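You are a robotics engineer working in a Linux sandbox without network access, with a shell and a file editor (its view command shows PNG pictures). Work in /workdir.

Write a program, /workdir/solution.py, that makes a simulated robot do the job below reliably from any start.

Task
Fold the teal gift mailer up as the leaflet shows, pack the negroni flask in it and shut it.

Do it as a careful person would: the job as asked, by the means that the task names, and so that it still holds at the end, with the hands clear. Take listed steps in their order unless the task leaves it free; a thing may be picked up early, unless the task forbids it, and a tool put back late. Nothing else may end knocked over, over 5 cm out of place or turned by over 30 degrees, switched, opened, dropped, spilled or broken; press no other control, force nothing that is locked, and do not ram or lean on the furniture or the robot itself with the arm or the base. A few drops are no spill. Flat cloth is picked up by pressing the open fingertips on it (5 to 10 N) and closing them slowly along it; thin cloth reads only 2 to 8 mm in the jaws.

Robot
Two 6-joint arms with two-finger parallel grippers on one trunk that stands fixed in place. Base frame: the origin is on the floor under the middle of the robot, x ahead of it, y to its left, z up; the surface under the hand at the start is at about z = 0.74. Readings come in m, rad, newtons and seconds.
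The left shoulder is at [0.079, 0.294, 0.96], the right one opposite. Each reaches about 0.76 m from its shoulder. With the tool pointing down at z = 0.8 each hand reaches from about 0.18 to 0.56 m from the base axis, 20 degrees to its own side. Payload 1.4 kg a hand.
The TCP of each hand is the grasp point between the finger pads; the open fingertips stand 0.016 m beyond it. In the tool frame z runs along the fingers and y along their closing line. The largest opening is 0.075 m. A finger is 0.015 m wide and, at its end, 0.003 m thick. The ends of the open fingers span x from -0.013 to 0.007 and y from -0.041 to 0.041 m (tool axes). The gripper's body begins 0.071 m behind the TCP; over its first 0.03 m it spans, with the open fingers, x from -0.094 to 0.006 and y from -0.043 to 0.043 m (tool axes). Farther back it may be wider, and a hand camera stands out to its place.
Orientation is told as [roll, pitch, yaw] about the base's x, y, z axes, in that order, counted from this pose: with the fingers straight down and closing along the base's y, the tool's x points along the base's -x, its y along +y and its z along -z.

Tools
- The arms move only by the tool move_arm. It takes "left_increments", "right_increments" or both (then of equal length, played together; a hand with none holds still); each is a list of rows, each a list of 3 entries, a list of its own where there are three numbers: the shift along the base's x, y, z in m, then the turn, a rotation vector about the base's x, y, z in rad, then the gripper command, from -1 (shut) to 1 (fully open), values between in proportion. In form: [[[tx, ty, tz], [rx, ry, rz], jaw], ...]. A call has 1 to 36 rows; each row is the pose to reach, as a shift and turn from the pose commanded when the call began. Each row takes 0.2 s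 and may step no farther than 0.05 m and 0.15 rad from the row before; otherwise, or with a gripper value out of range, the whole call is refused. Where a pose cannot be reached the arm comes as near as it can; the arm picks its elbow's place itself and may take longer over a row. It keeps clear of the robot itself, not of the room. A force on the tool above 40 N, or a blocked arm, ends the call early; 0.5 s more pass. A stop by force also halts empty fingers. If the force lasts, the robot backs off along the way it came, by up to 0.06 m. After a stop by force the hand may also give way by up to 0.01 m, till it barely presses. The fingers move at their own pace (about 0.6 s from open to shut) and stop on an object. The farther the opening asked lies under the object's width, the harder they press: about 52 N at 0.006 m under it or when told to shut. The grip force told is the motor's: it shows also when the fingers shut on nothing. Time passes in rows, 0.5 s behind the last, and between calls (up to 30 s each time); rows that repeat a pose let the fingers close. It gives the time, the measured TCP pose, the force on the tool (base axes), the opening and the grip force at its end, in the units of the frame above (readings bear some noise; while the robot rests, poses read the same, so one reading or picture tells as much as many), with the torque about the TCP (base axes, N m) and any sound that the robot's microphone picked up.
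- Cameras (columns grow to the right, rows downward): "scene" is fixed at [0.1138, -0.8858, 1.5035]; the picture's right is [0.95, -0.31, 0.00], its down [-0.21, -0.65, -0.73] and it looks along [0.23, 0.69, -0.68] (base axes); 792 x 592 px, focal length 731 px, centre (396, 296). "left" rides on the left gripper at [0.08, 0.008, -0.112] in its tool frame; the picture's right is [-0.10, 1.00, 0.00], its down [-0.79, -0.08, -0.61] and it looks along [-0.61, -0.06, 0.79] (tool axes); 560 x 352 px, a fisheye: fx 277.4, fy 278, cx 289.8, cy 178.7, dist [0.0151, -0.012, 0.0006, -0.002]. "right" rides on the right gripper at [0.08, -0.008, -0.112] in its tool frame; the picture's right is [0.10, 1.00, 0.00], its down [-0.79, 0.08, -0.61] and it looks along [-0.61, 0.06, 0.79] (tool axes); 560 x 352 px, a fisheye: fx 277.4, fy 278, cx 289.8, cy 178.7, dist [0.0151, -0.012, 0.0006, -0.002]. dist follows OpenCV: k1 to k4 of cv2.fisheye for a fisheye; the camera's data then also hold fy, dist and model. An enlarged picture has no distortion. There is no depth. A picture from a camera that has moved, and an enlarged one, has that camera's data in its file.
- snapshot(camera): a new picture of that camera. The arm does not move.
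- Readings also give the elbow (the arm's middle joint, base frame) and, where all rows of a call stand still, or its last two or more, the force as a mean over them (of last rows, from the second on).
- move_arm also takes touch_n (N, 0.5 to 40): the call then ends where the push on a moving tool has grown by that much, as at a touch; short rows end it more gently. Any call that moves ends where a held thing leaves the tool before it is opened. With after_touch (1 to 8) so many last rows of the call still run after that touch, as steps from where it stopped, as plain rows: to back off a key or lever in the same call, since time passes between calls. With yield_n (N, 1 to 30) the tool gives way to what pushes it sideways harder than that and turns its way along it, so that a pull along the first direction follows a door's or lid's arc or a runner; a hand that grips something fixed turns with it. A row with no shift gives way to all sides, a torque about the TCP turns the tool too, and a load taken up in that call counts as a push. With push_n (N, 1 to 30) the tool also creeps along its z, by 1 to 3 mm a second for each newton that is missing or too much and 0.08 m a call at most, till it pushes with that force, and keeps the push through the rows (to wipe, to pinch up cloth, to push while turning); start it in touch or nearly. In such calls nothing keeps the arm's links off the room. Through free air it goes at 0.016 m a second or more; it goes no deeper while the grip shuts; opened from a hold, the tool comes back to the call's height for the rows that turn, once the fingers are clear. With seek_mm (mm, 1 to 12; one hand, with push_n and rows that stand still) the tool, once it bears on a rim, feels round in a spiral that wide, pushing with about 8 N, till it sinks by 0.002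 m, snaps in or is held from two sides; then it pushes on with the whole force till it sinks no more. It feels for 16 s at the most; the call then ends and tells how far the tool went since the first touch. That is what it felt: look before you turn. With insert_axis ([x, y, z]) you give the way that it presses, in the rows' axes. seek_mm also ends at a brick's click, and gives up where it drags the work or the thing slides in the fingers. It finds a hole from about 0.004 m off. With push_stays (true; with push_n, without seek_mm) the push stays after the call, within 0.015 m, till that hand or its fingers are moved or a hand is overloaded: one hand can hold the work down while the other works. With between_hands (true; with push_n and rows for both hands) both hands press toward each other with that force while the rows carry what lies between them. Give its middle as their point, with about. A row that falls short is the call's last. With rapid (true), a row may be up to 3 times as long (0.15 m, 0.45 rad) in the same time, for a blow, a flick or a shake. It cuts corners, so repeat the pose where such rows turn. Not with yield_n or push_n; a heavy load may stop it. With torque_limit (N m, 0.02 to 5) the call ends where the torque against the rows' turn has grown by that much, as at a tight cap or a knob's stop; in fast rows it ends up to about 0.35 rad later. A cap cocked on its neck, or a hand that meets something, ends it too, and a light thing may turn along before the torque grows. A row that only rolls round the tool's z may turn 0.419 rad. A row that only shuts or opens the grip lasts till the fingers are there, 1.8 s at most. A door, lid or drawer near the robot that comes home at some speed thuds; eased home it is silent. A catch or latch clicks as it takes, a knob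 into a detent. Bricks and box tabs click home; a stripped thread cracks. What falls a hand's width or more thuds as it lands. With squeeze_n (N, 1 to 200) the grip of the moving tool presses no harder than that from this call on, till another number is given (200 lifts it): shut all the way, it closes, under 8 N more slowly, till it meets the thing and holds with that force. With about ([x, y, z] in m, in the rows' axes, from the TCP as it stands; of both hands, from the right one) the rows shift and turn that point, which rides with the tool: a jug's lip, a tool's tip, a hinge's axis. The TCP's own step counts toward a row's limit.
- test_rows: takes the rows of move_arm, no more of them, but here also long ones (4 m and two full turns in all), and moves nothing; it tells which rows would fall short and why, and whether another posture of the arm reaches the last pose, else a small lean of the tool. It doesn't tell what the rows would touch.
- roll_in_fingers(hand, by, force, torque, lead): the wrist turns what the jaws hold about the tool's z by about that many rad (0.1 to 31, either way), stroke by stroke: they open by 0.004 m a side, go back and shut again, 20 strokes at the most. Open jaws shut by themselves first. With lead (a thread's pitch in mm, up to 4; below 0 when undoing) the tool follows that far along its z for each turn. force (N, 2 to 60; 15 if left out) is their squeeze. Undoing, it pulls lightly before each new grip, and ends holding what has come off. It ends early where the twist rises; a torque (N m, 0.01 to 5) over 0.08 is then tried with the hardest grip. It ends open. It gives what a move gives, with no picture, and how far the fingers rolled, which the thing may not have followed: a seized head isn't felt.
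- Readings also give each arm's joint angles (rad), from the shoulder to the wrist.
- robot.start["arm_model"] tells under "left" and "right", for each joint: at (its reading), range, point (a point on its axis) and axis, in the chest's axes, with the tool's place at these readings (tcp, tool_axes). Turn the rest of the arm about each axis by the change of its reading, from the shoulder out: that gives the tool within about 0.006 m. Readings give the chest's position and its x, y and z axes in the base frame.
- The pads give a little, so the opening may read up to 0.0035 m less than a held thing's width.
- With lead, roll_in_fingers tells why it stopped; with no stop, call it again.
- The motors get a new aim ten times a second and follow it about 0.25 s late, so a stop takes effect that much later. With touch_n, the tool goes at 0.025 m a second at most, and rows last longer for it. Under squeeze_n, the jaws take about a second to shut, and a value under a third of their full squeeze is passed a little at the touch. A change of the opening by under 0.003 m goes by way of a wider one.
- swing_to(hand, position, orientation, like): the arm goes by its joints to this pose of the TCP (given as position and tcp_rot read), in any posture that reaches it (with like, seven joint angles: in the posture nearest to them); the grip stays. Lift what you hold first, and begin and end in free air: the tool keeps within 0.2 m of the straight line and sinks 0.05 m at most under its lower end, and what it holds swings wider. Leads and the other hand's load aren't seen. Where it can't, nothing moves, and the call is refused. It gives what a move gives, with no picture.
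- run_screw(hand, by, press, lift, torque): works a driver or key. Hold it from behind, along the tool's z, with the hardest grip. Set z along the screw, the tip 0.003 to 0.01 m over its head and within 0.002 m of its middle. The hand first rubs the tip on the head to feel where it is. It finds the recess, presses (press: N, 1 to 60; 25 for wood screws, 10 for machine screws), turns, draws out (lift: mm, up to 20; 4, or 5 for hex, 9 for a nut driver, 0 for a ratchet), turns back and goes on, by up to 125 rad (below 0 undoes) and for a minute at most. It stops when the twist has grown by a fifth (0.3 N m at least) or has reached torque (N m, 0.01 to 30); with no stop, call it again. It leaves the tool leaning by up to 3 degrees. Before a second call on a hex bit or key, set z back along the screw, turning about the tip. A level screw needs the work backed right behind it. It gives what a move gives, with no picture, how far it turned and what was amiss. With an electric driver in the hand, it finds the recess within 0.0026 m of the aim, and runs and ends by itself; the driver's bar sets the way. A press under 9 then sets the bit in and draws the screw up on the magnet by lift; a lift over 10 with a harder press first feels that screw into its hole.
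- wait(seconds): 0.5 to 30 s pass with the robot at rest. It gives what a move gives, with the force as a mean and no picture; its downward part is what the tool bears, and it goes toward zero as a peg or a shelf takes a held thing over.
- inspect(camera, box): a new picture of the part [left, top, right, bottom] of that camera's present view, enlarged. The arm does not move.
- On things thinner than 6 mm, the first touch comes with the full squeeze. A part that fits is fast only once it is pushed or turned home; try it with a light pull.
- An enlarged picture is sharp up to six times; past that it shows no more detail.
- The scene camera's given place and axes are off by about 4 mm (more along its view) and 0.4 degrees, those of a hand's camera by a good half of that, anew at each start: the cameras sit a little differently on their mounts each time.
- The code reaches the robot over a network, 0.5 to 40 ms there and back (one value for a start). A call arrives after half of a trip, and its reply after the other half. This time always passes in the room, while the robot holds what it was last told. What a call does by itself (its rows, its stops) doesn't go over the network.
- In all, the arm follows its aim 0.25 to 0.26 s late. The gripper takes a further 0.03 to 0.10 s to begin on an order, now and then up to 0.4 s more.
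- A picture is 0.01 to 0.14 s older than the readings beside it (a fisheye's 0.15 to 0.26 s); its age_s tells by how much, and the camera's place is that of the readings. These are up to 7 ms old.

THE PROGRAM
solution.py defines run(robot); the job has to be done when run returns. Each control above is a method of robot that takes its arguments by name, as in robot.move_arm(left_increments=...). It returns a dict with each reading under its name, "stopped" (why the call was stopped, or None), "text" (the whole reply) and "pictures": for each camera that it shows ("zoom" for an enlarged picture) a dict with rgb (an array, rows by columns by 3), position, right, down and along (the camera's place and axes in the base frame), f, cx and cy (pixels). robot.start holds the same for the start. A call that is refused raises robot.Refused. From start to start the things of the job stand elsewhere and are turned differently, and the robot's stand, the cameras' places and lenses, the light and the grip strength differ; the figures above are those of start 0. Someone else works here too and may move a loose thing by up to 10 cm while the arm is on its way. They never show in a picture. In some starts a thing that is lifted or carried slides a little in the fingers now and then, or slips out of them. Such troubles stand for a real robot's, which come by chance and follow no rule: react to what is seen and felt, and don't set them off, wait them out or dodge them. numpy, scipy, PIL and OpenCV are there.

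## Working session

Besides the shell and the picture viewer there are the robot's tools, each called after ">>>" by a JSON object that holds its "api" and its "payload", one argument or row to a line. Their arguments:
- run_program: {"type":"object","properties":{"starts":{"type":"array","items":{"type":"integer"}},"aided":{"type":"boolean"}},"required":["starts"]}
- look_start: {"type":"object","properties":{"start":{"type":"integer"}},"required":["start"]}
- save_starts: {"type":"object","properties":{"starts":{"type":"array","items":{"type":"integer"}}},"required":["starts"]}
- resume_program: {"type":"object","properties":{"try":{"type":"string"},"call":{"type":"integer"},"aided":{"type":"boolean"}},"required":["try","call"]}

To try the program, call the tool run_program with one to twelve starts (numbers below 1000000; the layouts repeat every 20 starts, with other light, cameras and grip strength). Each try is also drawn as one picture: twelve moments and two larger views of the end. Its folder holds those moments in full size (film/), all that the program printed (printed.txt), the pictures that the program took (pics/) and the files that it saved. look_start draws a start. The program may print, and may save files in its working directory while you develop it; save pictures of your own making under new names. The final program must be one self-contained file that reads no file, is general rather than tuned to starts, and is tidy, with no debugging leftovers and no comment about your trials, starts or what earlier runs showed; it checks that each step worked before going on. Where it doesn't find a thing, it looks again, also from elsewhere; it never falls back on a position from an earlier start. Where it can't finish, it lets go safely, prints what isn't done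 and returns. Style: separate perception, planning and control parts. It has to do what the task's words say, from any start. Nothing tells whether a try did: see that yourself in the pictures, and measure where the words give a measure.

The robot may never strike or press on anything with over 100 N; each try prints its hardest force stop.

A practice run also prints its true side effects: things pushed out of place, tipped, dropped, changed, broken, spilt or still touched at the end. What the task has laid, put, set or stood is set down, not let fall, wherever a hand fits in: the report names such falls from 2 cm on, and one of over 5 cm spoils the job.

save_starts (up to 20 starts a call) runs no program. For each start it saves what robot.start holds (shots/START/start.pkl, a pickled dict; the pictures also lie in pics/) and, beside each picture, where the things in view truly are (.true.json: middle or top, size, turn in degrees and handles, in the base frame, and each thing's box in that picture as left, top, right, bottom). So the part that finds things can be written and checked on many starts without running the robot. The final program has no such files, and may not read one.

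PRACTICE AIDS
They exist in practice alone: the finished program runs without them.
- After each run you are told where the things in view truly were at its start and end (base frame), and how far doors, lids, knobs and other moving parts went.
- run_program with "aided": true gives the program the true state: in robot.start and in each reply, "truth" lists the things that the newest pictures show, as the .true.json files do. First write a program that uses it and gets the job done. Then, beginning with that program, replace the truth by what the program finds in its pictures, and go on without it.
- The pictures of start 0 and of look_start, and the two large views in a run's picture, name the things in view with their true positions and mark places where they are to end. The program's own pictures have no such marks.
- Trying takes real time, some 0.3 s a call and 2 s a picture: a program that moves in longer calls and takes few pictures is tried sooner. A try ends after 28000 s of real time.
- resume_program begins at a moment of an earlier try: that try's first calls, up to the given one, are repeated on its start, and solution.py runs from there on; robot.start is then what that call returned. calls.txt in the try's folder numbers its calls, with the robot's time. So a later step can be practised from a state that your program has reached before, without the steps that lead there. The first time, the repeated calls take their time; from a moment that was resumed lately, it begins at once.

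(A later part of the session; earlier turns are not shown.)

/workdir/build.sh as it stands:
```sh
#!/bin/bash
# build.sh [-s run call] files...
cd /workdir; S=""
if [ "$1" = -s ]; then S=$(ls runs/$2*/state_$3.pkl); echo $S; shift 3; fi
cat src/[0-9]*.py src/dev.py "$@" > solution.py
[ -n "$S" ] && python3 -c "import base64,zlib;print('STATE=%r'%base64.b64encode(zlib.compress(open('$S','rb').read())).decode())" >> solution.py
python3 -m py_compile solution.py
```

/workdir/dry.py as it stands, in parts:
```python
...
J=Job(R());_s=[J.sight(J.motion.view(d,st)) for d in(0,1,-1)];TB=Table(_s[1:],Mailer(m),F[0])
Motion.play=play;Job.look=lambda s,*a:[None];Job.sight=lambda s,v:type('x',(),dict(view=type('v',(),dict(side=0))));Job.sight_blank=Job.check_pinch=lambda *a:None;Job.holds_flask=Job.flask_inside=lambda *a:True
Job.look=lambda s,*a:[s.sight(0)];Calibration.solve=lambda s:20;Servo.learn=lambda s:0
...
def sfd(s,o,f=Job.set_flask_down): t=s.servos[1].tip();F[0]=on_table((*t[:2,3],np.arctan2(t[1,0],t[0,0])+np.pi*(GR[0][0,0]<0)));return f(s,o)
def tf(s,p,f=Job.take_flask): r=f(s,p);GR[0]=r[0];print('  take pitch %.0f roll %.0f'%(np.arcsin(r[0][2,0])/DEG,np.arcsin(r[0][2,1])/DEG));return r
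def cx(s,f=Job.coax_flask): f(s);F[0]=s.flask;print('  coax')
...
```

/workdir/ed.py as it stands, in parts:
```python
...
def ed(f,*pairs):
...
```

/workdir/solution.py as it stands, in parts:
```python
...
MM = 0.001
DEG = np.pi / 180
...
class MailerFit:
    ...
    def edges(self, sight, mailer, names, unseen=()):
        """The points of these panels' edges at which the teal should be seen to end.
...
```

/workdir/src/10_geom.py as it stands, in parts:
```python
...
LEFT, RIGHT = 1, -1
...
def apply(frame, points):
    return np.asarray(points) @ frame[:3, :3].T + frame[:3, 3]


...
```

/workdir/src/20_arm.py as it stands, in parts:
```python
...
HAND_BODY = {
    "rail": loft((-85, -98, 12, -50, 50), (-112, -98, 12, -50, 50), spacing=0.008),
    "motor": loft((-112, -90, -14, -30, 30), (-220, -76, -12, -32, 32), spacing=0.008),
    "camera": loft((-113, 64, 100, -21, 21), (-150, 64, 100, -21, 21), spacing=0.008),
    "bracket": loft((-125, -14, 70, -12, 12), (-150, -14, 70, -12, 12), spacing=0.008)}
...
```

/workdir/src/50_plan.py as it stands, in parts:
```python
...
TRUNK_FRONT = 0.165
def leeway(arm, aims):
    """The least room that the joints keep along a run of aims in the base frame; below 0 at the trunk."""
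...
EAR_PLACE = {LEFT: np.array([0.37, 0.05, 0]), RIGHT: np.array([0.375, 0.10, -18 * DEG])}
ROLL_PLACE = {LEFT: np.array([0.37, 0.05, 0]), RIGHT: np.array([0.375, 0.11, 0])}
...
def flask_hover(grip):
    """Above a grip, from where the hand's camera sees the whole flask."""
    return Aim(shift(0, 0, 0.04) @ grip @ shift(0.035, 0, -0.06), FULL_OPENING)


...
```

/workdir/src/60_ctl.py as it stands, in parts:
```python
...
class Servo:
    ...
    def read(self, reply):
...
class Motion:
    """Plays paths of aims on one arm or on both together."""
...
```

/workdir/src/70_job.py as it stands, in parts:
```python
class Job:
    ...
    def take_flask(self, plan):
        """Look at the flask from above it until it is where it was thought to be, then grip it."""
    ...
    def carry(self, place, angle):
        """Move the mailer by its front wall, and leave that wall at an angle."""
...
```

```bash
cd /workdir && sed -n 315,336p src/70_job.py && sed -n '/^class Table/,$p' src/45_find.py && cat ed.py sm.sh
```

```text
    def lay_flask_in(self, grip, low, high):
        """Carry the flask low to the mailer, see that it still sits right in the fingers, and set it in."""
        self.motion.path({LEFT: low}, 0.1, carrying=True)
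        if not self.holds_flask():
            raise Failed("the flask has slipped out")
        ground = self.servos[LEFT].tip() @ inv(grip)
        held = find_flask(self.look(LEFT)[0], ground, (0.13, 0.06))
        if held is not None and abs((inv(ground) @ held)[0, 3]) > 0.014:
            self.motion.path({LEFT: low[::-1]}, 0.1, carrying=True)
            raise Failed("the flask has slid in the fingers")
        self.motion.path({LEFT: high}, 0.13, carrying=True)
        self.set_flask_down(0.066)
        self.travel({LEFT: [aim(LEFT, -8, 0, 80, (90, -7, 5), 66), aim(LEFT, -16, 30, 100, (90, -7, 0), 75)]})

    # ---- the tray ----

    def carry(self, place, angle):
        """Move the mailer by its front wall, and leave that wall at an angle."""
        for _ in range(self.TRIES):
            now, before = np.clip(self.mailer.folds["front"], 65, 90), self.mailer
            try:
class Table:
    """The table's edges: the long straight lines that are seen round blank and flask."""

    def __init__(self, sights, mailer, flask):
        grid = Grid((0.17, 0.75), (-0.3, 0.68), 0.003)
        things = np.array([mailer.place[:2], flask[:2, 3]])
        covered = np.zeros(grid.shape, np.uint8)
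        for outline in [apply(mailer.frame, panel.border) for panel in PANELS.values()] + [apply(flask, FLASK_OUTLINE)]:
            cv2.fillPoly(covered, [grid.cells(outline)], 1)
        uncovered = cv2.dilate(covered, np.ones((13, 13))) == 0
        points, slope = [], []
        for sight in sights:
            pixels = sight.from_above(grid, shift(0, 0, TABLE_Z))
            seen = (cv2.erode(np.uint8(sight.sees(pixels)), np.ones((5, 5))) > 0) & uncovered
            light = cv2.GaussianBlur(np.log(sight.view.rgb.mean(2) + 20), (0, 0), 1)
            light = cv2.GaussianBlur(cv2.remap(light, pixels, None, cv2.INTER_LINEAR), (0, 0), 1.2)
            fine = np.dstack(np.gradient(light)[::-1])
            rough = cv2.GaussianBlur(fine.clip(-0.02, 0.02), (0, 0), 5)
            points.append(grid.points[seen.ravel(), :2] - things[0])
            slope.append(np.where(fine * (fine - rough) > 0, fine - rough, 0)[seen])
        points, slope, lines = np.vstack(points), np.vstack(slope), []
        for angle in np.arange(20, 250, 0.5) * DEG:
            out = np.array([np.cos(angle), np.sin(angle)])
            across, along = slope @ out, np.abs(slope @ (out[1], -out[0]))
            lane = np.int32(points @ out / grid.step).clip(0)
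            seen = np.bincount(lane)
            steps = np.abs(np.bincount(lane, np.sign(across) * (np.abs(across) > 0.0025 + 1.5 * along)))
            reaches = np.arange(len(seen)) * grid.step + things[0] @ out
            clear = (steps > 0.5 * seen) & (steps > 0.12 / grid.step) & (reaches > (things @ out).max() + 0.03)
            if clear.any():
                lines.append((steps[clear].max(), np.r_[out, reaches[clear].min()]))
        lines = [line for _, line in sorted(lines, key=lambda found: -found[0])]
        self.edges = lines[:1] + [line for line in lines if abs(line[:2] @ lines[0][:2]) < 0.12][:1]

    def within(self, points):
        """How far the outermost of these points lies within the edges."""
        return min([(edge[2] - points[:, :2] @ edge[:2]).min() for edge in self.edges], default=1.0)


class MailerFit:
    """Finds the place and the folds of the partly folded mailer in the hands' views."""

    def __init__(self, sights):
        self.sights = sights

    def coverage(self, mailer):
        """Teal pixels within the mailer's outline, less the others there."""
        frames = mailer.panel_frames()
        points = np.vstack([apply(frames[name], panel.border) for name, panel in PANELS.items()])
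        ends = np.cumsum([len(panel.border) for panel in PANELS.values()])[:-1]
        total = 0.0
        for sight in self.sights:
            mask = np.zeros(sight.teal.shape, np.uint8)
            for outline in np.split(np.int32(sight.pixels(points).clip(-2000, 2000) * 8), ends):
                cv2.fillPoly(mask, [outline], 1, shift=3)
            total += cv2.mean(sight.teal, mask)[0] * cv2.countNonZero(mask)
        return total

    def slide(self, mailer, steps):
        """Move the mailer over the table to where it covers the teal best."""
        best = self.coverage(mailer)
        for step in steps:
            for _ in range(8):
                before = best
                for move in np.vstack([np.eye(3), -np.eye(3)]) * step * (1, 1, 7):
                    trial = Mailer(mailer.place + move, mailer.folds)
                    score = self.coverage(trial)
                    if score > best:
                        best, mailer = score, trial
                if best == before:
                    break
        return best, mailer

    def edges(self, sight, mailer, names, unseen=()):
        """The points of these panels' edges at which the teal should be seen to end.

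        Gives for each its panel, its place on it, its pixel and the way out of the teal.
        """
        frames, parts = mailer.panel_frames(), []
        for name in names:
            panel, frame = PANELS[name], frames[name]
            eye = apply(inv(frame), sight.eye)
            local = panel.edge + (0, 0, THICK * (eye[2] > THICK / 2))
            ray = eye - local
            cut_shows = panel.cut & ((ray * panel.out).sum(1) > 0.3 * np.linalg.norm(ray, axis=1))
            faces = np.abs(ray[:, 2]) > 0.08 * np.linalg.norm(ray, axis=1)
            out = np.where(cut_shows[:, None], (0, 0, np.sign(THICK / 2 - eye[2])), panel.out)
            turn = frame[:3, :3].T
            parts.append((np.full(len(local), ORDER[name]), local, apply(frame, local), out @ turn,
                          panel.out[:, [1, 0, 2]] * (-1, 1, 0) @ turn, cut_shows, faces))
        owner, local, points, out, along, cut_shows, faces = (np.concatenate(part) for part in zip(*parts))
        turn = sight.to_camera[:3, :3].T
        pixels, normals = sight.view.edge_normals(apply(sight.to_camera, points), along @ turn, out @ turn)
        aside = cross(along, points - sight.eye)
        aside *= (np.sign((aside * out).sum(1)) / (np.linalg.norm(aside, axis=1) + 1e-9))[:, None]
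        beyond = sight.eye + 4 * (points + 0.0035 * aside - sight.eye)
        usable, backed = sight.sees(pixels), np.zeros(len(points), bool)
        for name, panel in PANELS.items():
            if name in unseen:
                continue
            back = inv(frames[name])
            eye, other = apply(back, sight.eye), owner != ORDER[name]
            usable &= ~(other & panel.solid.hides(eye, apply(back, points), -0.0003))
            backed |= other & panel.solid.hides(eye, apply(back, beyond))
        usable &= np.where(backed, cut_shows, faces)
        return owner[usable], local[usable], pixels[usable], normals[usable]

    @staticmethod
    def teal_ends(sight, pixels, normals, reach):
        """How far along each normal the teal ends, and whether it does so within reach."""
        if not len(pixels):
            return np.zeros(0), np.zeros(0, bool)
        steps = np.arange(-reach - 4, reach + 4.1, 0.5)
        strip = sum(sight.view.colours((pixels + k * normals[:, ::-1] * (1, -1))[:, None]
                                       + normals[:, None] * steps[:, None]) for k in (-1.5, 0, 1.5)) / 3
        strip = cv2.GaussianBlur(strip, (5, 1), 1.0)
        teal = tealness(strip)
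        share = teal / (strip.mean(2) + 8)
        inside = np.roll(share, 4, 1)
        ends = (inside > 0.25) & (np.roll(share, -3, 1) < 0.6 * inside)
        drop = np.roll(teal, 2, 1) - np.roll(teal, -2, 1)
        _, offset, height = peaks((drop * cv2.dilate(np.uint8(ends), np.ones((1, 3))))[:, 8:-8], steps[8:-8])
        return offset, height > 4

    def scan(self, mailer, crease):
        """The mailer with this crease at the angle that suits the pictures best."""
        names = [name for name in PANELS if crease in LINEAGE[name]]
        others = [self.edges(sight, mailer, set(PANELS) - set(names), names)[2] for sight in self.sights]

        def merit(trial):
            total = self.coverage(trial) / 60
            for sight, taken in zip(self.sights, others):
                pixels, normals = self.edges(sight, trial, names)[2:]
                offset, found = self.teal_ends(sight, pixels, normals, 3)
                own = np.linalg.norm(pixels[:, None] - taken, axis=2).min(1, initial=9) > 3
                total += np.where(found, own * (1.1 - np.abs(offset) / 4), -0.5).sum()
            return total

        return max((mailer.folded({crease: angle}) for angle in np.arange(-25.0, 115, 5)), key=merit)

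    def refine(self, mailer, reaches=(8, 5, 3, 3)):
        """Fit place and folds to the edges; also gives the share of the edges that agree."""
        start = np.r_[mailer.place, [mailer.folds[name] * DEG for name in CREASES]]
        state, prior = start, np.r_[0.02, 0.02, 0.2, [1.5 * DEG] * len(CREASES)] ** -2
        for reach in reaches:
            frames = np.array(list(mailer.panel_frames().values()))
            rows, misses, count = [], [], 1
            for sight in self.sights:
                owner, local, pixels, normals = self.edges(sight, mailer, PANELS)
                offset, found = self.teal_ends(sight, pixels, normals, reach)
                points = np.einsum("nij,nj->ni", frames[owner, :3, :3], local) + frames[owner, :3, 3]
                rate = np.array([((sight.pixels(points + 1e-5 * way) - pixels) * normals).sum(1)
                                 for way in np.eye(3)]).T / 1e-5
                columns = [rate[:, 0], rate[:, 1], cross(points - frames[0, :3, 3], rate)[:, 2]]
                for name in CREASES:
                    frame, panel = frames[ORDER[name]], PANELS[name]
                    carried = np.array([name in LINEAGE[other] for other in PANELS])[owner]
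                    columns.append(cross(points - apply(frame, panel.hinge), rate)
                                   @ (frame[:3, :3] @ panel.axis) * carried)
                rows.append(np.array(columns).T[found])
                misses.append(offset[found])
                count += len(found)
            jac, miss, step = np.vstack(rows), np.concatenate(misses), np.zeros(len(state))
            for scale in (reach, reach / 2, reach / 3, reach / 3):
                weight = 0.5 / (1 + ((miss - jac @ step) / scale) ** 2)
                step = np.linalg.solve(jac.T @ (jac * weight[:, None]) + np.diag(prior),
                                       jac.T @ (weight * miss) - prior * (state - start))
            state = state + step
            mailer = Mailer(state[:3], dict(zip(CREASES, state[3:] / DEG)))
        return mailer, (np.abs(miss - jac @ step) < 1.5).sum() / count

    def find(self, guesses, doubtful):
        """The best of the guesses, fitted; the doubtful creases may stand at any angle."""
        mailer = max((self.slide(guess, (0.016, 0.008, 0.004, 0.002)) for guess in guesses),
                     key=lambda result: result[0])[1]
        mailer, agreement = self.refine(mailer)
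        for _ in range(2 * bool(doubtful)):
            for crease in doubtful:
                mailer = self.scan(mailer, crease)
            mailer, agreement = self.refine(mailer)
        return mailer, agreement


import sys
def ed(f,*pairs):
    f=[x for x in __import__('glob').glob('src/%s*.py'%f)][0];s=open(f).read()
    for a,b in zip(pairs[::2],pairs[1::2]):
        if isinstance(a,tuple):
            i=s.index(a[0]);j=s.index(a[1],i+1);s=s[:i]+b+s[j:]
        else:
            assert s.count(a)==1,(s.count(a),a);s=s.replace(a,b)
    open(f,'w').write(s)
#!/bin/bash
date +%T; for d in runs/$1_start*; do echo == $d; grep -E '^(#### (STOP|DONE)|## FAIL|  !!)' $d/dev.txt | cut -c1-150|head -${2:-14}; grep '^#### step' $d/dev.txt | awk '{printf "%s:%s ",$3,$(NF-1)}' | sed 's/t=//g'; echo; done
```

```bash
cd /workdir && ./build.sh && time python3 dry.py 4 0 99 x 2>&1 | tail -20
```

```text
0 1 self.play({s: [Aim(None, goal.opening, joints=ends[s] * part [(((finger, -1, 2), (leaf, 6)), 10), (((finger, -1, 2), (leaf, 14)), 10)]
0 2 self.play({s: [Aim(None, goal.opening, joints=ends[s] * part [(((finger, -1, 2), (leaf, 14)), 6)]
  take pitch -20 roll 0
2 15 self.motion.feel_down(SIDES) [((rail, (leaf, 14)), 10)]
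2 16 self.path({s: [Aim(self.servos[s].tip(), self.servos[s].open [((rail, (leaf, 14)), 10)]
3 33 self.play({s: [Aim(None, goal.opening, joints=ends[s] * part [(((finger, -1, 2), (leaf, 5)), 10)]
7 98 self.travel({side: come}) [((room, 1, 1), 2)]
8 116 self.travel({side: come}) [((motor, (leaf, 14)), 11), ((camera, plate), 12)]
8 125 self.travel({side: come}) [((camera, plate), 13), ((motor, plate), 16)]
10 204 self.travel({side: [aim(side, -25, 200, 110, (0, -16, 15), 3 [(((1, (finger, 1, 2)), (wing, 1)), 3), (((1, (finger, 1, 2)), lid), 4)]
  take pitch -20 roll 0
12 270 self.go({side: [wing_pinch(side, start, opening) for opening [((camera, (leaf, 14)), 11)]
12 271 self.go(wing_turn(side, self.mailer, place, zip(angles, np.l [((camera, plate), 14)]
14 287 self.go({LEFT: [flap_pinch(angle, angle + lid - 3, 0, 9, lid [((room, 1, 0), 2)]
14 292 self.travel({LEFT: [aim(LEFT, -55, 110, 200, (60, -25, 25),  [(((-1, (finger, -1, 0)), (outer, -1)), 2), (((-1, (finger, -1, 0)), (top, -1)), 2)]
15 318 self.lift(RIGHT, 60) [(((-1, (finger, -1, 0)), (outer, -1)), 2), (((-1, (finger, -1, 0)), (top, -1)), 2)]
dry done 4 319 542 [ 0. -0.  0.] [378.1  55.5] 87 [(95, 384), (-179, -247)]
{3: np.float64(0.307), 4: np.float64(0.389), 5: np.float64(0.332), 6: np.float64(0.395), 7: np.float64(0.423), 8: np.float64(0.37), 9: np.float64(0.462), 10: np.float64(0.33)}
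{3: (331.0, 93.0, 1224.0), 4: (389.0, 329.0, 818.0), 5: (351.0, 36.0, 1220.0), 6: (395.0, 386.0, 840.0), 7: (423.0, 445.0, 886.0), 8: (370.0, 335.0, 944.0), 9: (462.0, 368.0, 895.0), 10: (340.0, 60.0, 1223.0), 11: (428.0, 326.0, 865.0), 12: (373.0, 326.0, 894.0), 13: (389.0, 360.0, 977.0), 14: (379.0, 9.0, 1210.0), 15: (353.0, 18.0, 1216.0)}
[(75, 550), (85, 493), (90, 462), (95, 429), (105, 366)]
real	0m14.156s
user	0m14.201s
sys	0m0.092s
```

```bash
cd /workdir && ls runs/087_start24* | head -30; grep -n -E 'FAIL|!!|step' runs/087_start24*/dev.txt | cut -c1-220 | head -40; python3 - <<'E'
import glob,pickle
import solution
from solution import *
for d in sorted(glob.glob('runs/087_start*')):
    s=sorted(glob.glob(d+'/state_*.pkl'),key=lambda x:int(x.split('_')[-1][:-4]))
    print(d,len(s))
E
cat src/dev.py
```

```text
calls.txt
dev.txt
fc.pkl
film
film.png
fit_028.pkl
fit_049.pkl
fit_065.pkl
fit_089.pkl
fit_114.pkl
fit_120.pkl
fit_141.pkl
fit_167.pkl
fit_173.pkl
fit_202.pkl
fit_208.pkl
fit_237.pkl
fit_243.pkl
fit_260.pkl
fit_267.pkl
fit_273.pkl
fit_285.pkl
fit_291.pkl
fit_303.pkl
flask_009_1.pkl
flask_011_1.pkl
flask_025_1.pkl
pics
printed.txt
solution.py
1:#### step 0 find the blank t=0 real=0
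10:#### step 1 move the flask aside t=9 real=28
28:#### step 2 pull the blank into reach t=30 real=76
70:#### step 3 measure the arms t=68 real=188
82:#### step 4 raise the front wall t=93 real=257
107:#### step 5 crease the front wall t=144 real=361
133:#### step 6 raise the back wall t=197 real=433
158:#### step 7 fold the left ears in t=251 real=514
193:#### step 8 fold the right ears in t=310 real=592
228:#### step 9 roll the left wall over t=370 real=693
252:  !! 261 move_arm ['the left forearm leant on something, up to 19 N', 'stopped in row 9 (left hand): the arm was blocked; the commanded pose is now the measured one']
253:## FAIL 261 roll_side>roll_over an arm was stopped on its way
255:  !! 262 move_arm ['the left forearm leant on something, up to 37 N', 'stopped in row 5 (left hand): the arm was blocked (forearm on something outside); the commanded pose is now the measured one']
256:## FAIL 262 roll_side>retreat an arm was stopped on its way
258:  !! 263 move_arm ['the left forearm leant on something, up to 33 N', 'stopped in row 5 (left hand): the arm was blocked (forearm on something outside); the commanded pose is now the measured one']
259:## FAIL 263 roll_side>retreat an arm was stopped on its way
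261:  !! 264 move_arm ['the left forearm leant on something, up to 6 N']
263:  !! 265 move_arm ['the left forearm leant on something, up to 5 N']
278:  !! 279 move_arm ['the left forearm leant on something, up to 22 N', 'stopped in row 6 (left hand): the arm was blocked; the commanded pose is now the measured one']
279:## FAIL 279 roll_side>roll_over an arm was stopped on its way
281:  !! 280 move_arm ['the left forearm leant on something, up to 33 N', 'stopped in row 5 (left hand): the arm was blocked (forearm on something outside); the commanded pose is now the measured one']
282:## FAIL 280 roll_side>retreat an arm was stopped on its way
284:  !! 281 move_arm ['the left forearm leant on something, up to 35 N', 'hardest press of base, trunk or arm so far: 32 N', 'stopped in row 6 (left hand): the arm was blocked (forearm on something outside); the command
285:## FAIL 281 roll_side>retreat an arm was stopped on its way
287:  !! 282 move_arm ['the left forearm leant on something, up to 8 N', 'hardest press of base, trunk or arm so far: 32 N']
289:  !! 283 move_arm ['the left forearm leant on something, up to 7 N', 'hardest press of base, trunk or arm so far: 32 N']
293:  !! 286 move_arm ['hardest press of base, trunk or arm so far: 32 N']
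295:  !! 287 move_arm ['hardest press of base, trunk or arm so far: 32 N']
297:  !! 288 move_arm ['hardest press of base, trunk or arm so far: 32 N']
299:  !! 289 move_arm ['hardest press of base, trunk or arm so far: 32 N']
303:  !! 292 move_arm ['hardest press of base, trunk or arm so far: 32 N']
305:  !! 293 move_arm ['hardest press of base, trunk or arm so far: 32 N']
307:  !! 294 move_arm ['hardest press of base, trunk or arm so far: 32 N']
309:  !! 295 move_arm ['hardest press of base, trunk or arm so far: 32 N']
311:  !! 296 move_arm ['hardest press of base, trunk or arm so far: 32 N']
313:  !! 297 move_arm ['the left forearm leant on something, up to 17 N', 'hardest press of base, trunk or arm so far: 32 N', 'stopped in row 6 (left hand): the arm was blocked; the commanded pose is now the measured one
314:## FAIL 297 roll_side>roll_over an arm was stopped on its way
316:  !! 298 move_arm ['the left forearm leant on something, up to 33 N', 'hardest press of base, trunk or arm so far: 32 N', 'stopped in row 5 (left hand): the arm was blocked (forearm on something outside); the command
317:## FAIL 298 roll_side>retreat an arm was stopped on its way
319:  !! 299 move_arm ['the left forearm leant on something, up to 31 N', 'hardest press of base, trunk or arm so far: 32 N', 'stopped in row 6 (left hand): the arm was blocked (forearm on something outside); the command
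runs/087_start22 4
runs/087_start23 4
runs/087_start24 9
runs/087_start25 16
runs/087_start26 4
runs/087_start27 4
runs/087_start28 9
runs/087_start29 4
runs/087_start34 4
runs/087_start36 4
runs/087_start38 9
runs/087_start39 15
import faulthandler,sys,traceback
np.set_printoptions(precision=1,suppress=True,linewidth=220)
SHORT={'front wall':'front','back wall':'back','lid':'lid','tuck flap':'flap'}
for _s in SIDES:
    for a,b in(('front ear','front ear'),('back ear','back ear'),('lid wing','wing'),('outer wall','outer'),('wall top','top'),('inner wall','inner')): SHORT[NAME[_s]+' '+a]=(b,_s)
def nm(k): return k if isinstance(k,str) else ('L' if k[1]>0 else 'R')+k[0].replace('front ','f').replace('back ','b')
def ff(d): return ' '.join(f'{nm(k)}={v:.1f}' if abs(v)<10 else f'{nm(k)}={v:.0f}' for k,v in d.items())
class Dev:
    def __init__(s,robot,limit=1500):
        s.r=robot;s.start=robot.start;s.Refused=robot.Refused;s.t0=time.time();s.limit=limit;s.n=0;s.folds={};s.things={};s.log=[];s.f=open('dev.txt','w');s.t=0;s.fresh={}
        s.note(robot.start);s.arm()
    def arm(s): faulthandler.dump_traceback_later(400,exit=True,file=s.f)
    def p(s,*a): print(*a,file=s.f,flush=True)
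    def note(s,o):
        s.fresh={}
        for t in o.get('truth') or []:
            s.things[t['name']]=t
            if t['name'][17:] in SHORT: s.fresh[SHORT[t['name'][17:]]]=t['now']
        s.folds.update(s.fresh);s.t=o.get('time',s.t)
    def place(s):
        m=s.things['teal gift mailer'];return np.r_[m['centre'][:2],(m['yaw']+90)*DEG]
    def __getattr__(s,name):
        def call(**k):
            if time.time()-s.t0>s.limit: raise SystemExit('dev time limit')
            s.arm();o=getattr(s.r,name)(**k);s.n+=1;s.note(o)
            t=[x for x in o['text'].split('\n') if x and not x.startswith(('left_','right_','chest','time','stops so','taken')) and 'allow a turn' not in x and 'its own' not in x]
            if t: s.p('  !!',s.n,name,t)
            return o
        return call
class _P(pickle.Pickler):
    def persistent_id(s,o): return o.__name__ if isinstance(o,type) and globals().get(o.__name__) is o else ('DEV' if isinstance(o,Dev) else None)
def save_state(D,obj):
    _P(open(f'state_{D.n}.pkl','wb')).dump((obj,D.n,D.folds,D.things));D.p('== checkpoint',D.n)
def load_state(D,path):
    class U(pickle.Unpickler):
        def persistent_load(s,n): return D if n=='DEV' else globals()[n]
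    import io,base64,zlib
    obj,D.n,D.folds,D.things=U(io.BytesIO(zlib.decompress(base64.b64decode(path))) if len(path)>300 else open(path,'rb')).load();return obj
STATE=None
```

```bash
cd /workdir && python3 - <<'E'
from PIL import Image
import glob
ims=[Image.open(glob.glob(f'shots/{k}/pics/*scene.png')[0]).resize((396,296)) for k in range(20)]
M=Image.new('RGB',(396*5,296*4))
for k,i in enumerate(ims): M.paste(i,(396*(k%5),296*(k//5)))
M.save('all20.png')
E
```

```text
(no output)
```

View /workdir/all20.png

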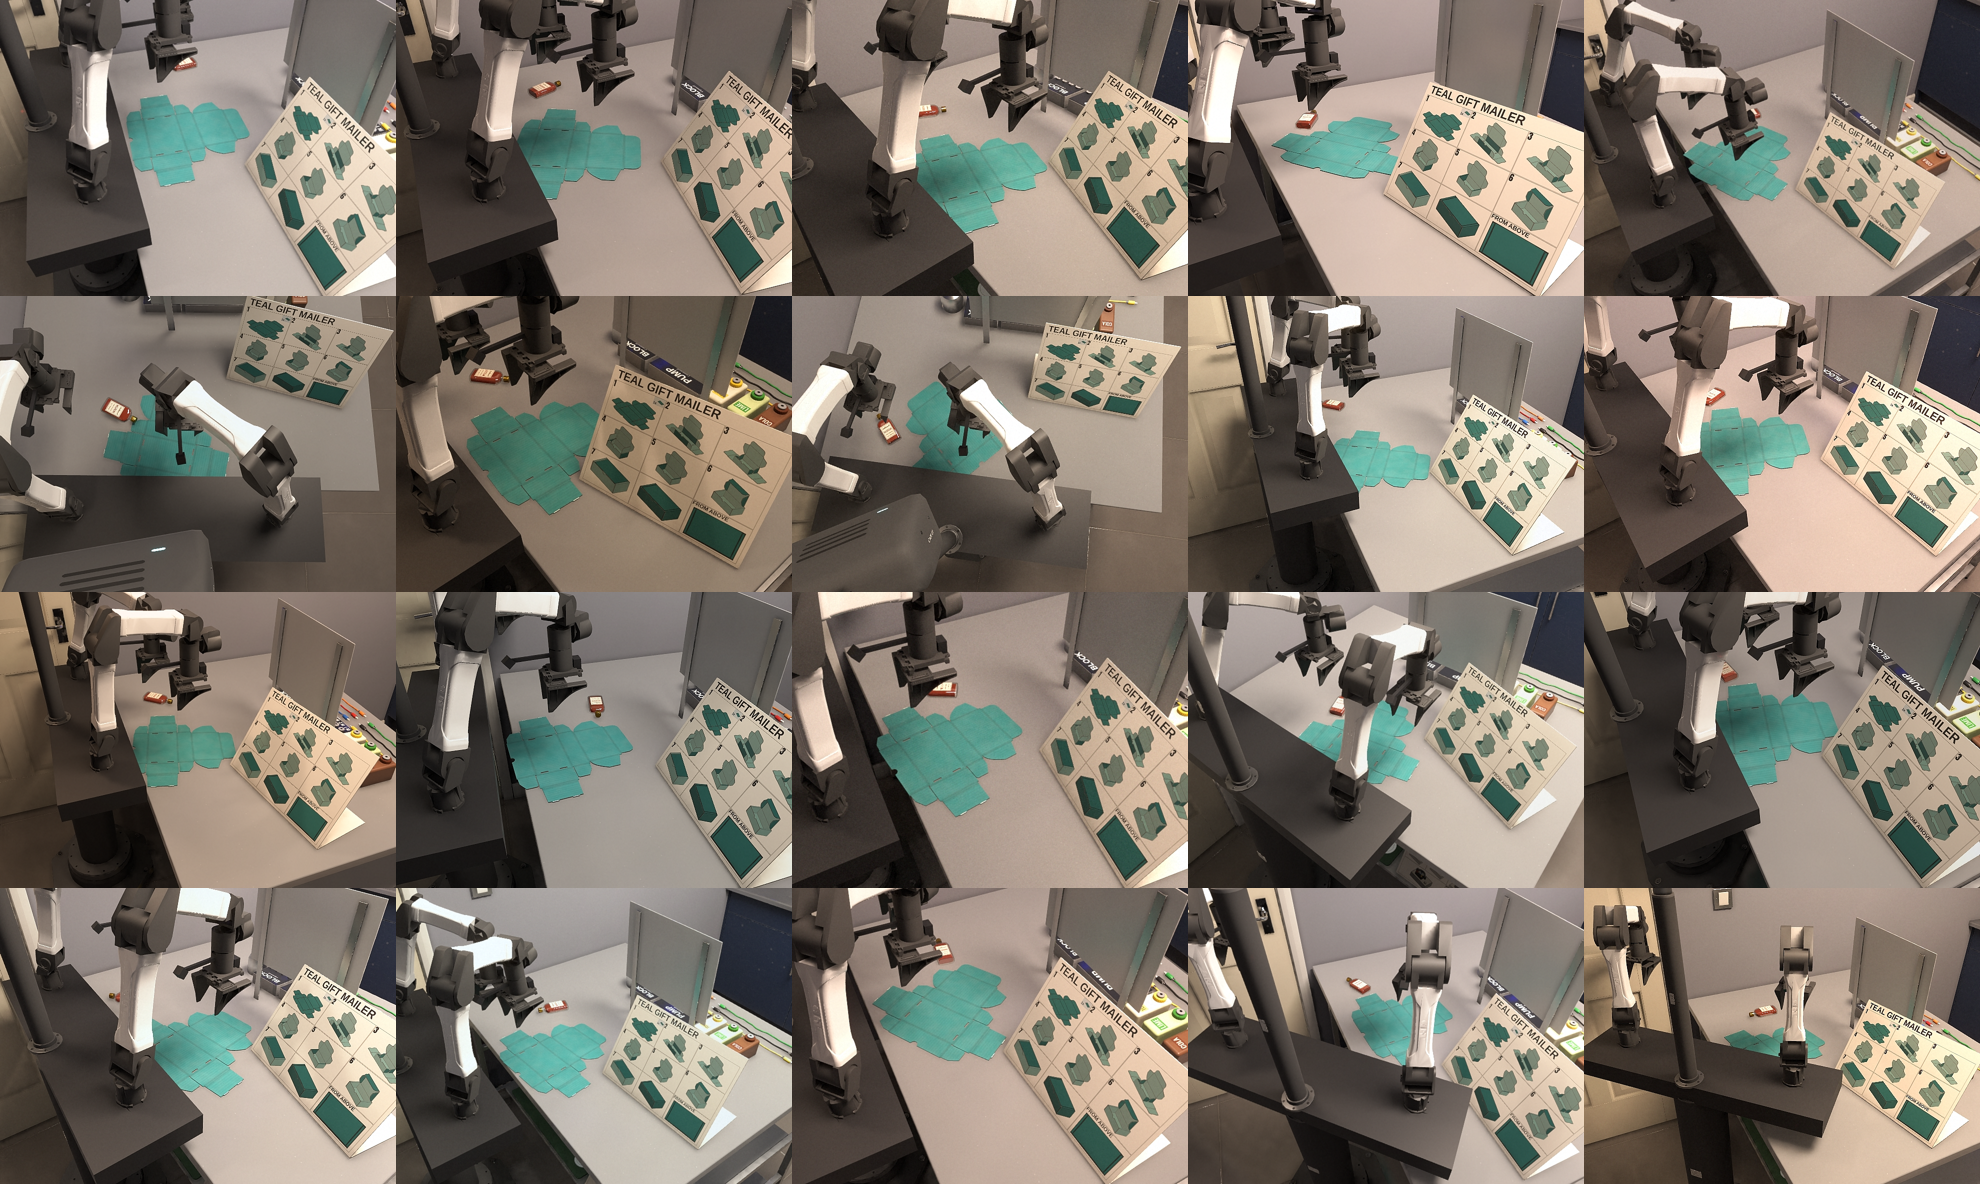

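```bash
cd /workdir && cat > ldst.py <<'E'
import glob,pickle,solution
from solution import *
def states(d): return sorted(glob.glob(d+'/state_*.pkl'),key=lambda x:int(x.split('_')[-1][:-4]))
def load(p):
    class U(pickle.Unpickler):
        def persistent_load(s,n): return None if n=='DEV' else getattr(solution,n)
    return U(open(p,'rb')).load()
E
python3 - <<'E'
from ldst import *
for d in sorted(glob.glob('runs/087_start*')):
    J=load(states(d)[1])[0][0]
    print(d[-2:],[(round(np.arctan2(e[1],e[0])/DEG,1),round(e[2]/MM)) for e in J.table.edges],J.site/MM,'arm', [round(J.table.edges[i][2]/MM-np.array([[368,462],[445,423],[386,395]]).dot(J.table.edges[i][:2]).max()) for i in range(len(J.table.edges))], J.flask[:2,3]/MM)
E
sed -n 248,256p runs/087_start24/dev.txt | cut -c1-200
```

```text
22 [(np.float64(89.0), 532), (np.float64(180.0), -198)] [ 0. -0.  0.] arm [64, 170] [342.2 437. ]
23 [(np.float64(-179.5), -235), (np.float64(89.5), 535)] [ 0. -0.  0.] arm [137, 69] [337.8 439.2]
24 [(np.float64(89.0), 439), (np.float64(180.0), -239)] [ 0. -0.  0.] arm [-30, 129] [580.8 344. ]
25 [(np.float64(91.0), 571)] [ 0. -0.  0.] arm [116] [338.5 442.2]
26 [(np.float64(90.0), 480), (np.float64(180.0), -181)] [ 0. -0.  0.] arm [18, 187] [521.7 381.6]
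27 [(np.float64(89.5), 537)] [ 0. -0.  0.] arm [72] [343.8 438.5]
28 [(np.float64(89.5), 535)] [ 0. -0.  0.] arm [69] [340.8 441.4]
29 [(np.float64(90.5), 475)] [ 0. -0.  0.] arm [16] [517.8 377.9]
34 [(np.float64(90.0), 521)] [ 0. -0.  0.] arm [59] [337. 440.]
36 [(np.float64(179.5), -294), (np.float64(89.0), 494)] [ 0. -0.  0.] arm [70, 26] [478.8 422. ]
38 [(np.float64(135.0), -190)] [  25. -100.    0.] arm [-256] [598.8 217.3]
39 [(np.float64(135.0), -142)] [ 10. -40.   0.] arm [-208] [645.8 298.9]
258 roll_over>pry_side_up  l[-1,199,57] e[2,0,0] F[-2,0,1] o30.4 | Linner=3.9 Ltop=23 Louter=-0.0 (377,47,-1.0) 
259 roll_over>pry_side_up>survey>swing>swing>turn_joints  l[-81,140,135] e[-1,0,-0] F[3,0,0] o75.0 |  (377,47,-1.0) 
## 260 fit (380,49,-1.4) front=83 back=72 flap=-3.3 Lfear=73 Lbear=81 Ltop=15 Linner=13 Rfear=73 Rbear=82 Rwing=-3.7 a=0.89 0s
##   true (3,2,-0.4) Rfear=77 Linner=3.9 Ltop=23 Lfear=77 flap=0.0 Rwing=1.1
  !! 261 move_arm ['the left forearm leant on something, up to 19 N', 'stopped in row 9 (left hand): the arm was blocked; the commanded pose is now the measured one']
## FAIL 261 roll_side>roll_over an arm was stopped on its way
261 roll_over  l[-19,227,41] e[0,0,0] F[3,0,-3] o0.0 |  (377,48,-1.0) 
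  !! 262 move_arm ['the left forearm leant on something, up to 37 N', 'stopped in row 5 (left hand): the arm was blocked (forearm on something outside); the commanded pose is now the measured one']
## FAIL 262 roll_side>retreat an arm was stopped on its way
```

```bash
cd /workdir && cat > e.py <<'E'
from ed import ed
ed('45','''        return min([(edge[2] - points[:, :2] @ edge[:2]).min() for edge in self.edges], default=1.0)
''','''        return min([(edge[2] - points[:, :2] @ edge[:2]).min() for edge in self.edges], default=1.0)

    def off_wall(self, points):
        """The same for an edge that runs along the robot's left, where a wall may stand."""
        return min([(edge[2] - points[:, :2] @ edge[:2]).min() for edge in self.edges if edge[1] > 0.95], default=1.0)
''')
ed('50',('def leeway','    joints, least'),'''def leeway(arm, table, aims):
    """The least room that the joints keep along a run of aims in the base frame; below 0 at trunk or wall."""
    hand = np.vstack([apply(goal.tip, part.corners) for goal in aims for part in HAND_BODY.values()])
    if hand[:, 0].min() < TRUNK_FRONT or table.off_wall(hand) < 0:
        return -1.0
''',
'''def grips_in_reach(arm, flask):''','''def clear_of_wall(place, table):
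    """The place, moved so far that the left arm has room to lean out beside the mailer."""
    return place + (0, np.clip(table.off_wall(place + [(0, 0.415, 0)]), -0.05, 0), 0)


def grips_in_reach(arm, table, flask):''',
'if leeway(arm, [flask_hover(take)','if leeway(arm, table, [flask_hover(take)',
'def plan_parking(arm, flask','def plan_parking(arm, table, flask',
'''grips_in_reach(arm, flask):
        for end''','''grips_in_reach(arm, table, flask):
        for end''',
'if leeway(arm, [flask_hover(end)','if leeway(arm, table, [flask_hover(end)',
'def plan_packing(arm, flask','def plan_packing(arm, table, flask',
'''grips_in_reach(arm, flask):
        def at''','''grips_in_reach(arm, table, flask):
        def at''',
'leeway(arm, low + high)','leeway(arm, table, low + high)')
ed('70','''                _, way = self.take_flask(lambda flask: plan_parking(self.arms[LEFT], flask, spots))''','''                _, way = self.take_flask(plan_parking, spots)''',
'''self.take_flask(lambda flask: plan_packing(self.arms[LEFT], flask, self.mailer))''','self.take_flask(plan_packing, self.mailer)',
'''    def take_flask(self, plan):
        """Look at the flask from above it until it is where it was thought to be, then grip it."""
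''','''    def take_flask(self, planner, goal):
        """Look at the flask from above it until it is where it was thought to be, then grip it."""
        def plan(flask):
            return planner(self.arms[LEFT], self.table, flask, goal)

''',
'self.carry(EAR_PLACE[side], 78)','self.carry(self.place_for(side, EAR_PLACE), 78)',
'self.carry(ROLL_PLACE[side], 90)','self.carry(self.place_for(side, ROLL_PLACE), 90)',
'''    def lies_at(''','''    def place_for(self, side, places):
        return clear_of_wall(places[LEFT], self.table) if side == LEFT else places[RIGHT]

    def lies_at(''',
'(108, -22), 6)','(100, -21), 6)')
E
python3 e.py && sed -i 's/def tf(s,p,f=Job.take_flask): r=f(s,p)/def tf(s,p,g,f=Job.take_flask): r=f(s,p,g)/' dry.py && python3 - <<'E'
s=open('/workdir/dry.py').read()
s=s.replace("Motion.play=play;","""if glob.glob(f'runs/087_start{k+20}'):
    import ldst;TB=ldst.load(ldst.states(f'runs/087_start{k+20}')[1])[0][0].table
Motion.play=play;""",1)
open('/workdir/dry.py','w').write(s)
E
./build.sh && (for k in 4 18; do python3 dry.py $k 1 99 x 2>&1 | cut -c1-330 | tail -22 > d$k.txt & done; wait; for k in 3 19; do python3 dry.py $k 11 99 2>&1 | cut -c1-200| tail -12 > d$k.txt & done; wait; cat d4.txt d18.txt d3.txt d19.txt)
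```

```text
  take pitch -20 roll 0
2 15 self.motion.feel_down(SIDES) [((rail, (leaf, 14)), 10)]
2 16 self.path({s: [Aim(self.servos[s].tip(), self.servos[s].open [((rail, (leaf, 14)), 10)]
3 33 self.play({s: [Aim(None, goal.opening, joints=ends[s] * part [(((finger, -1, 2), (leaf, 5)), 10)]
8 116 self.travel({side: come}) [((motor, (leaf, 14)), 11), ((camera, plate), 12)]
8 125 self.travel({side: come}) [((camera, plate), 13), ((motor, plate), 16)]
10 204 self.travel({side: [aim(side, -25, 200, 110, (0, -16, 15), 3 [(((1, (finger, 1, 2)), (wing, 1)), 3), (((1, (finger, 1, 2)), lid), 4)]
  take pitch -20 roll 0
12 270 self.go({side: [wing_pinch(side, start, opening) for opening [((camera, (leaf, 14)), 11)]
12 271 self.go(wing_turn(side, self.mailer, place, zip(angles, np.l [((camera, plate), 14)]
14 292 self.travel({LEFT: [aim(LEFT, -55, 110, 200, (60, -25, 25),  [(((-1, (finger, -1, 0)), (outer, -1)), 2), (((-1, (finger, -1, 0)), (top, -1)), 2)]
15 318 self.lift(RIGHT, 60) [(((-1, (finger, -1, 0)), (outer, -1)), 2), (((-1, (finger, -1, 0)), (top, -1)), 2)]
dry done 4 319 543 [ 0. -0.  0.] [378.1  55.5] 87 [(89, 439), (180, -239)]
{3: np.float64(0.307), 4: np.float64(0.389), 5: np.float64(0.332), 6: np.float64(0.395), 7: np.float64(0.391), 8: np.float64(0.37), 9: np.float64(0.428), 10: np.float64(0.33)}
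{3: (331.0, 93.0, 1224.0), 4: (389.0, 329.0, 818.0), 5: (351.0, 36.0, 1220.0), 6: (395.0, 386.0, 840.0), 7: (391.0, 445.0, 886.0), 8: (370.0, 335.0, 944.0), 9: (428.0, 353.0, 905.0), 10: (340.0, 60.0, 1223.0), 11: (428.0, 326.0, 865.0), 12: (373.0, 326.0, 894.0), 13: (389.0, 360.0, 977.0), 14: (379.0, 9.0, 1210.0), 15: (353.0, 1
[(75, 550), (85, 457), (90, 428), (95, 398), (105, 366)]
12 271 self.go(wing_turn(side, self.mailer, place, zip(angles, np.l [((camera, (leaf, 6)), -14), (((wrist, 0), (leaf, 14)), -7)]
13 276 self.travel({side: [aim(side, -25, 150, 170, (90, -8, 35), 6 [((rail, (leaf, 14)), -4), (((wrist, 0), (leaf, 6)), 7)]
13 277 self.go({side: [wing_pinch(side, start, opening) for opening [((rail, (leaf, 14)), -4), (((wrist, 0), (leaf, 6)), 8)]
13 278 self.go(wing_turn(side, self.mailer, place, zip(angles, np.l [((rail, (leaf, 14)), 1), ((room, 1, 0), 2)]
13 279 self.go(wing_turn(side, self.mailer, place, ((140, 0.5), (13 [((rail, (leaf, 14)), 2), (((wrist, 0), (leaf, 6)), 10)]
13 280 self.go({side: [wing_pinch(side, 90, 30), wing_pinch(side, 9 [((rail, (leaf, 14)), 2), (((wrist, 0), (leaf, 6)), 10)]
13 282 self.play({s: [Aim(None, goal.opening, joints=ends[s] * part [(((finger, -1, 2), (leaf, 14)), 9)]
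14 283 self.travel({LEFT: [aim(LEFT, -30, 120, 215, (60, -12, 25),  [((jump, 1), -415), ((rail, (leaf, 14)), -25)]
14 284 self.motion.feel_down([side]) [(((wrist, 0), (leaf, 14)), -4), ((rail, (leaf, 0)), -2)]
14 285 self.path({s: [Aim(self.servos[s].tip(), self.servos[s].open [(((wrist, 0), (leaf, 14)), -4), ((rail, (leaf, 0)), -2)]
14 286 self.go({LEFT: [flap_pinch(start, start - 3, *key) for key i [((room, 1, 0), 2)]
14 292 self.travel({LEFT: [aim(LEFT, -55, 110, 200, (60, -25, 25),  [((rail, (leaf, 14)), -25), (((wrist, 0), (leaf, 14)), -18)]
14 293 self.play({s: [Aim(None, goal.opening, joints=ends[s] * part [(((finger, -1, 3), (leaf, 14)), -14), ((rail, (leaf, 14)), -13)]
15 294 self.travel({LEFT: [aim(LEFT, -40, 100, 230, (70, -15, 30),  [((rail, (leaf, 14)), -25), (((wrist, 0), (leaf, 14)), -18)]
15 295 self.motion.feel_down([side]) [(((wrist, 0), (leaf, 14)), -4), ((rail, (leaf, 0)), -2)]
15 296 self.path({s: [Aim(self.servos[s].tip(), self.servos[s].open [(((wrist, 0), (leaf, 14)), -4), ((rail, (leaf, 0)), -2)]
15 318 self.lift(RIGHT, 60) [(((wrist, 0), (leaf, 14)), -6), ((rail, (leaf, 0)), -2)]
15 319 self.play({s: [Aim(None, goal.opening, joints=ends[s] * part [(((finger, -1, 2), (leaf, 0)), 5), (((finger, -1, 2), (leaf, 17)), 9)]
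dry done 18 319 546 [  25. -100.    0.] [403.1 -15.5] -95 [(135, -190)]
{3: np.float64(0.266), 4: np.float64(0.295), 5: np.float64(0.236), 6: np.float64(0.295), 7: np.float64(0.323), 8: np.float64(0.27), 9: np.float64(0.361), 10: np.float64(0.266)}
{3: (308.0, 114.0, 1221.0), 4: (322.0, 142.0, 1216.0), 5: (311.0, 97.0, 1223.0), 6: (315.0, 202.0, 1193.0), 7: (325.0, 281.0, 1130.0), 8: (308.0, 151.0, 1213.0), 9: (361.0, 378.0, 905.0), 10: (322.0, 101.0, 1223.0), 11: (349.0, 438.0, 900.0), 12: (332.0, 73.0, 1224.0), 13: (334.0, 71.0, 1224.0), 14: (339.0, 62.0, 1224.0), 15: (3
[(75, 458), (85, 393), (90, 361), (95, 332), (105, 311)]
  take pitch 0 roll 0
  take pitch -10 roll 0
12 265 self.go({side: [wing_pinch(side, start, opening) for opening [((camera, (leaf, 14)), 11)]
12 266 self.go(wing_turn(side, self.mailer, place, zip(angles, np.l [((camera, plate), 14)]
14 287 self.travel({LEFT: [aim(LEFT, -55, 110, 200, (60, -25, 25),  [(((-1, (finger, -1, 0)), (outer, -1)), 2), (((-1, (finger, -1, 0)), (top, -1)), 2)]
15 313 self.lift(RIGHT, 60) [(((-1, (finger, -1, 0)), (outer, -1)), 2), (((-1, (finger, -1, 0)), (top, -1)), 2)]
dry done 3 314 535 [ 0. -0.  0.] [378.1  84.5] -92 [(-180, -235), (90, 535)]
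  take pitch -40 roll 0
  take pitch -30 roll 0
12 276 self.travel({side: [aim(side, -25, 150, 170, (90, -8, 35), 6 [((camera, (leaf, 14)), -1)]
12 277 self.go({side: [wing_pinch(side, start, opening) for opening [((camera, (leaf, 14)), -7), ((bracket, (leaf, 14)), 9)]
12 278 self.go(wing_turn(side, self.mailer, place, zip(angles, np.l [((camera, (leaf, 14)), 10)]
14 290 self.travel({LEFT: [aim(LEFT, -30, 120, 215, (60, -12, 25),  [((room, 1, 0), 4)]
14 299 self.travel({LEFT: [aim(LEFT, -55, 110, 200, (60, -25, 25),  [(((-1, (finger, -1, 0)), (outer, -1)), 2), (((-1, (finger, -1, 0)), (top, -1)), 2)]
15 325 self.lift(RIGHT, 60) [(((-1, (finger, -1, 0)), (outer, -1)), 2), (((-1, (finger, -1, 0)), (top, -1)), 2)]
dry done 19 326 552 [ 10. -40.   0.] [388.1  15.5] 85 [(135, -142)]
```

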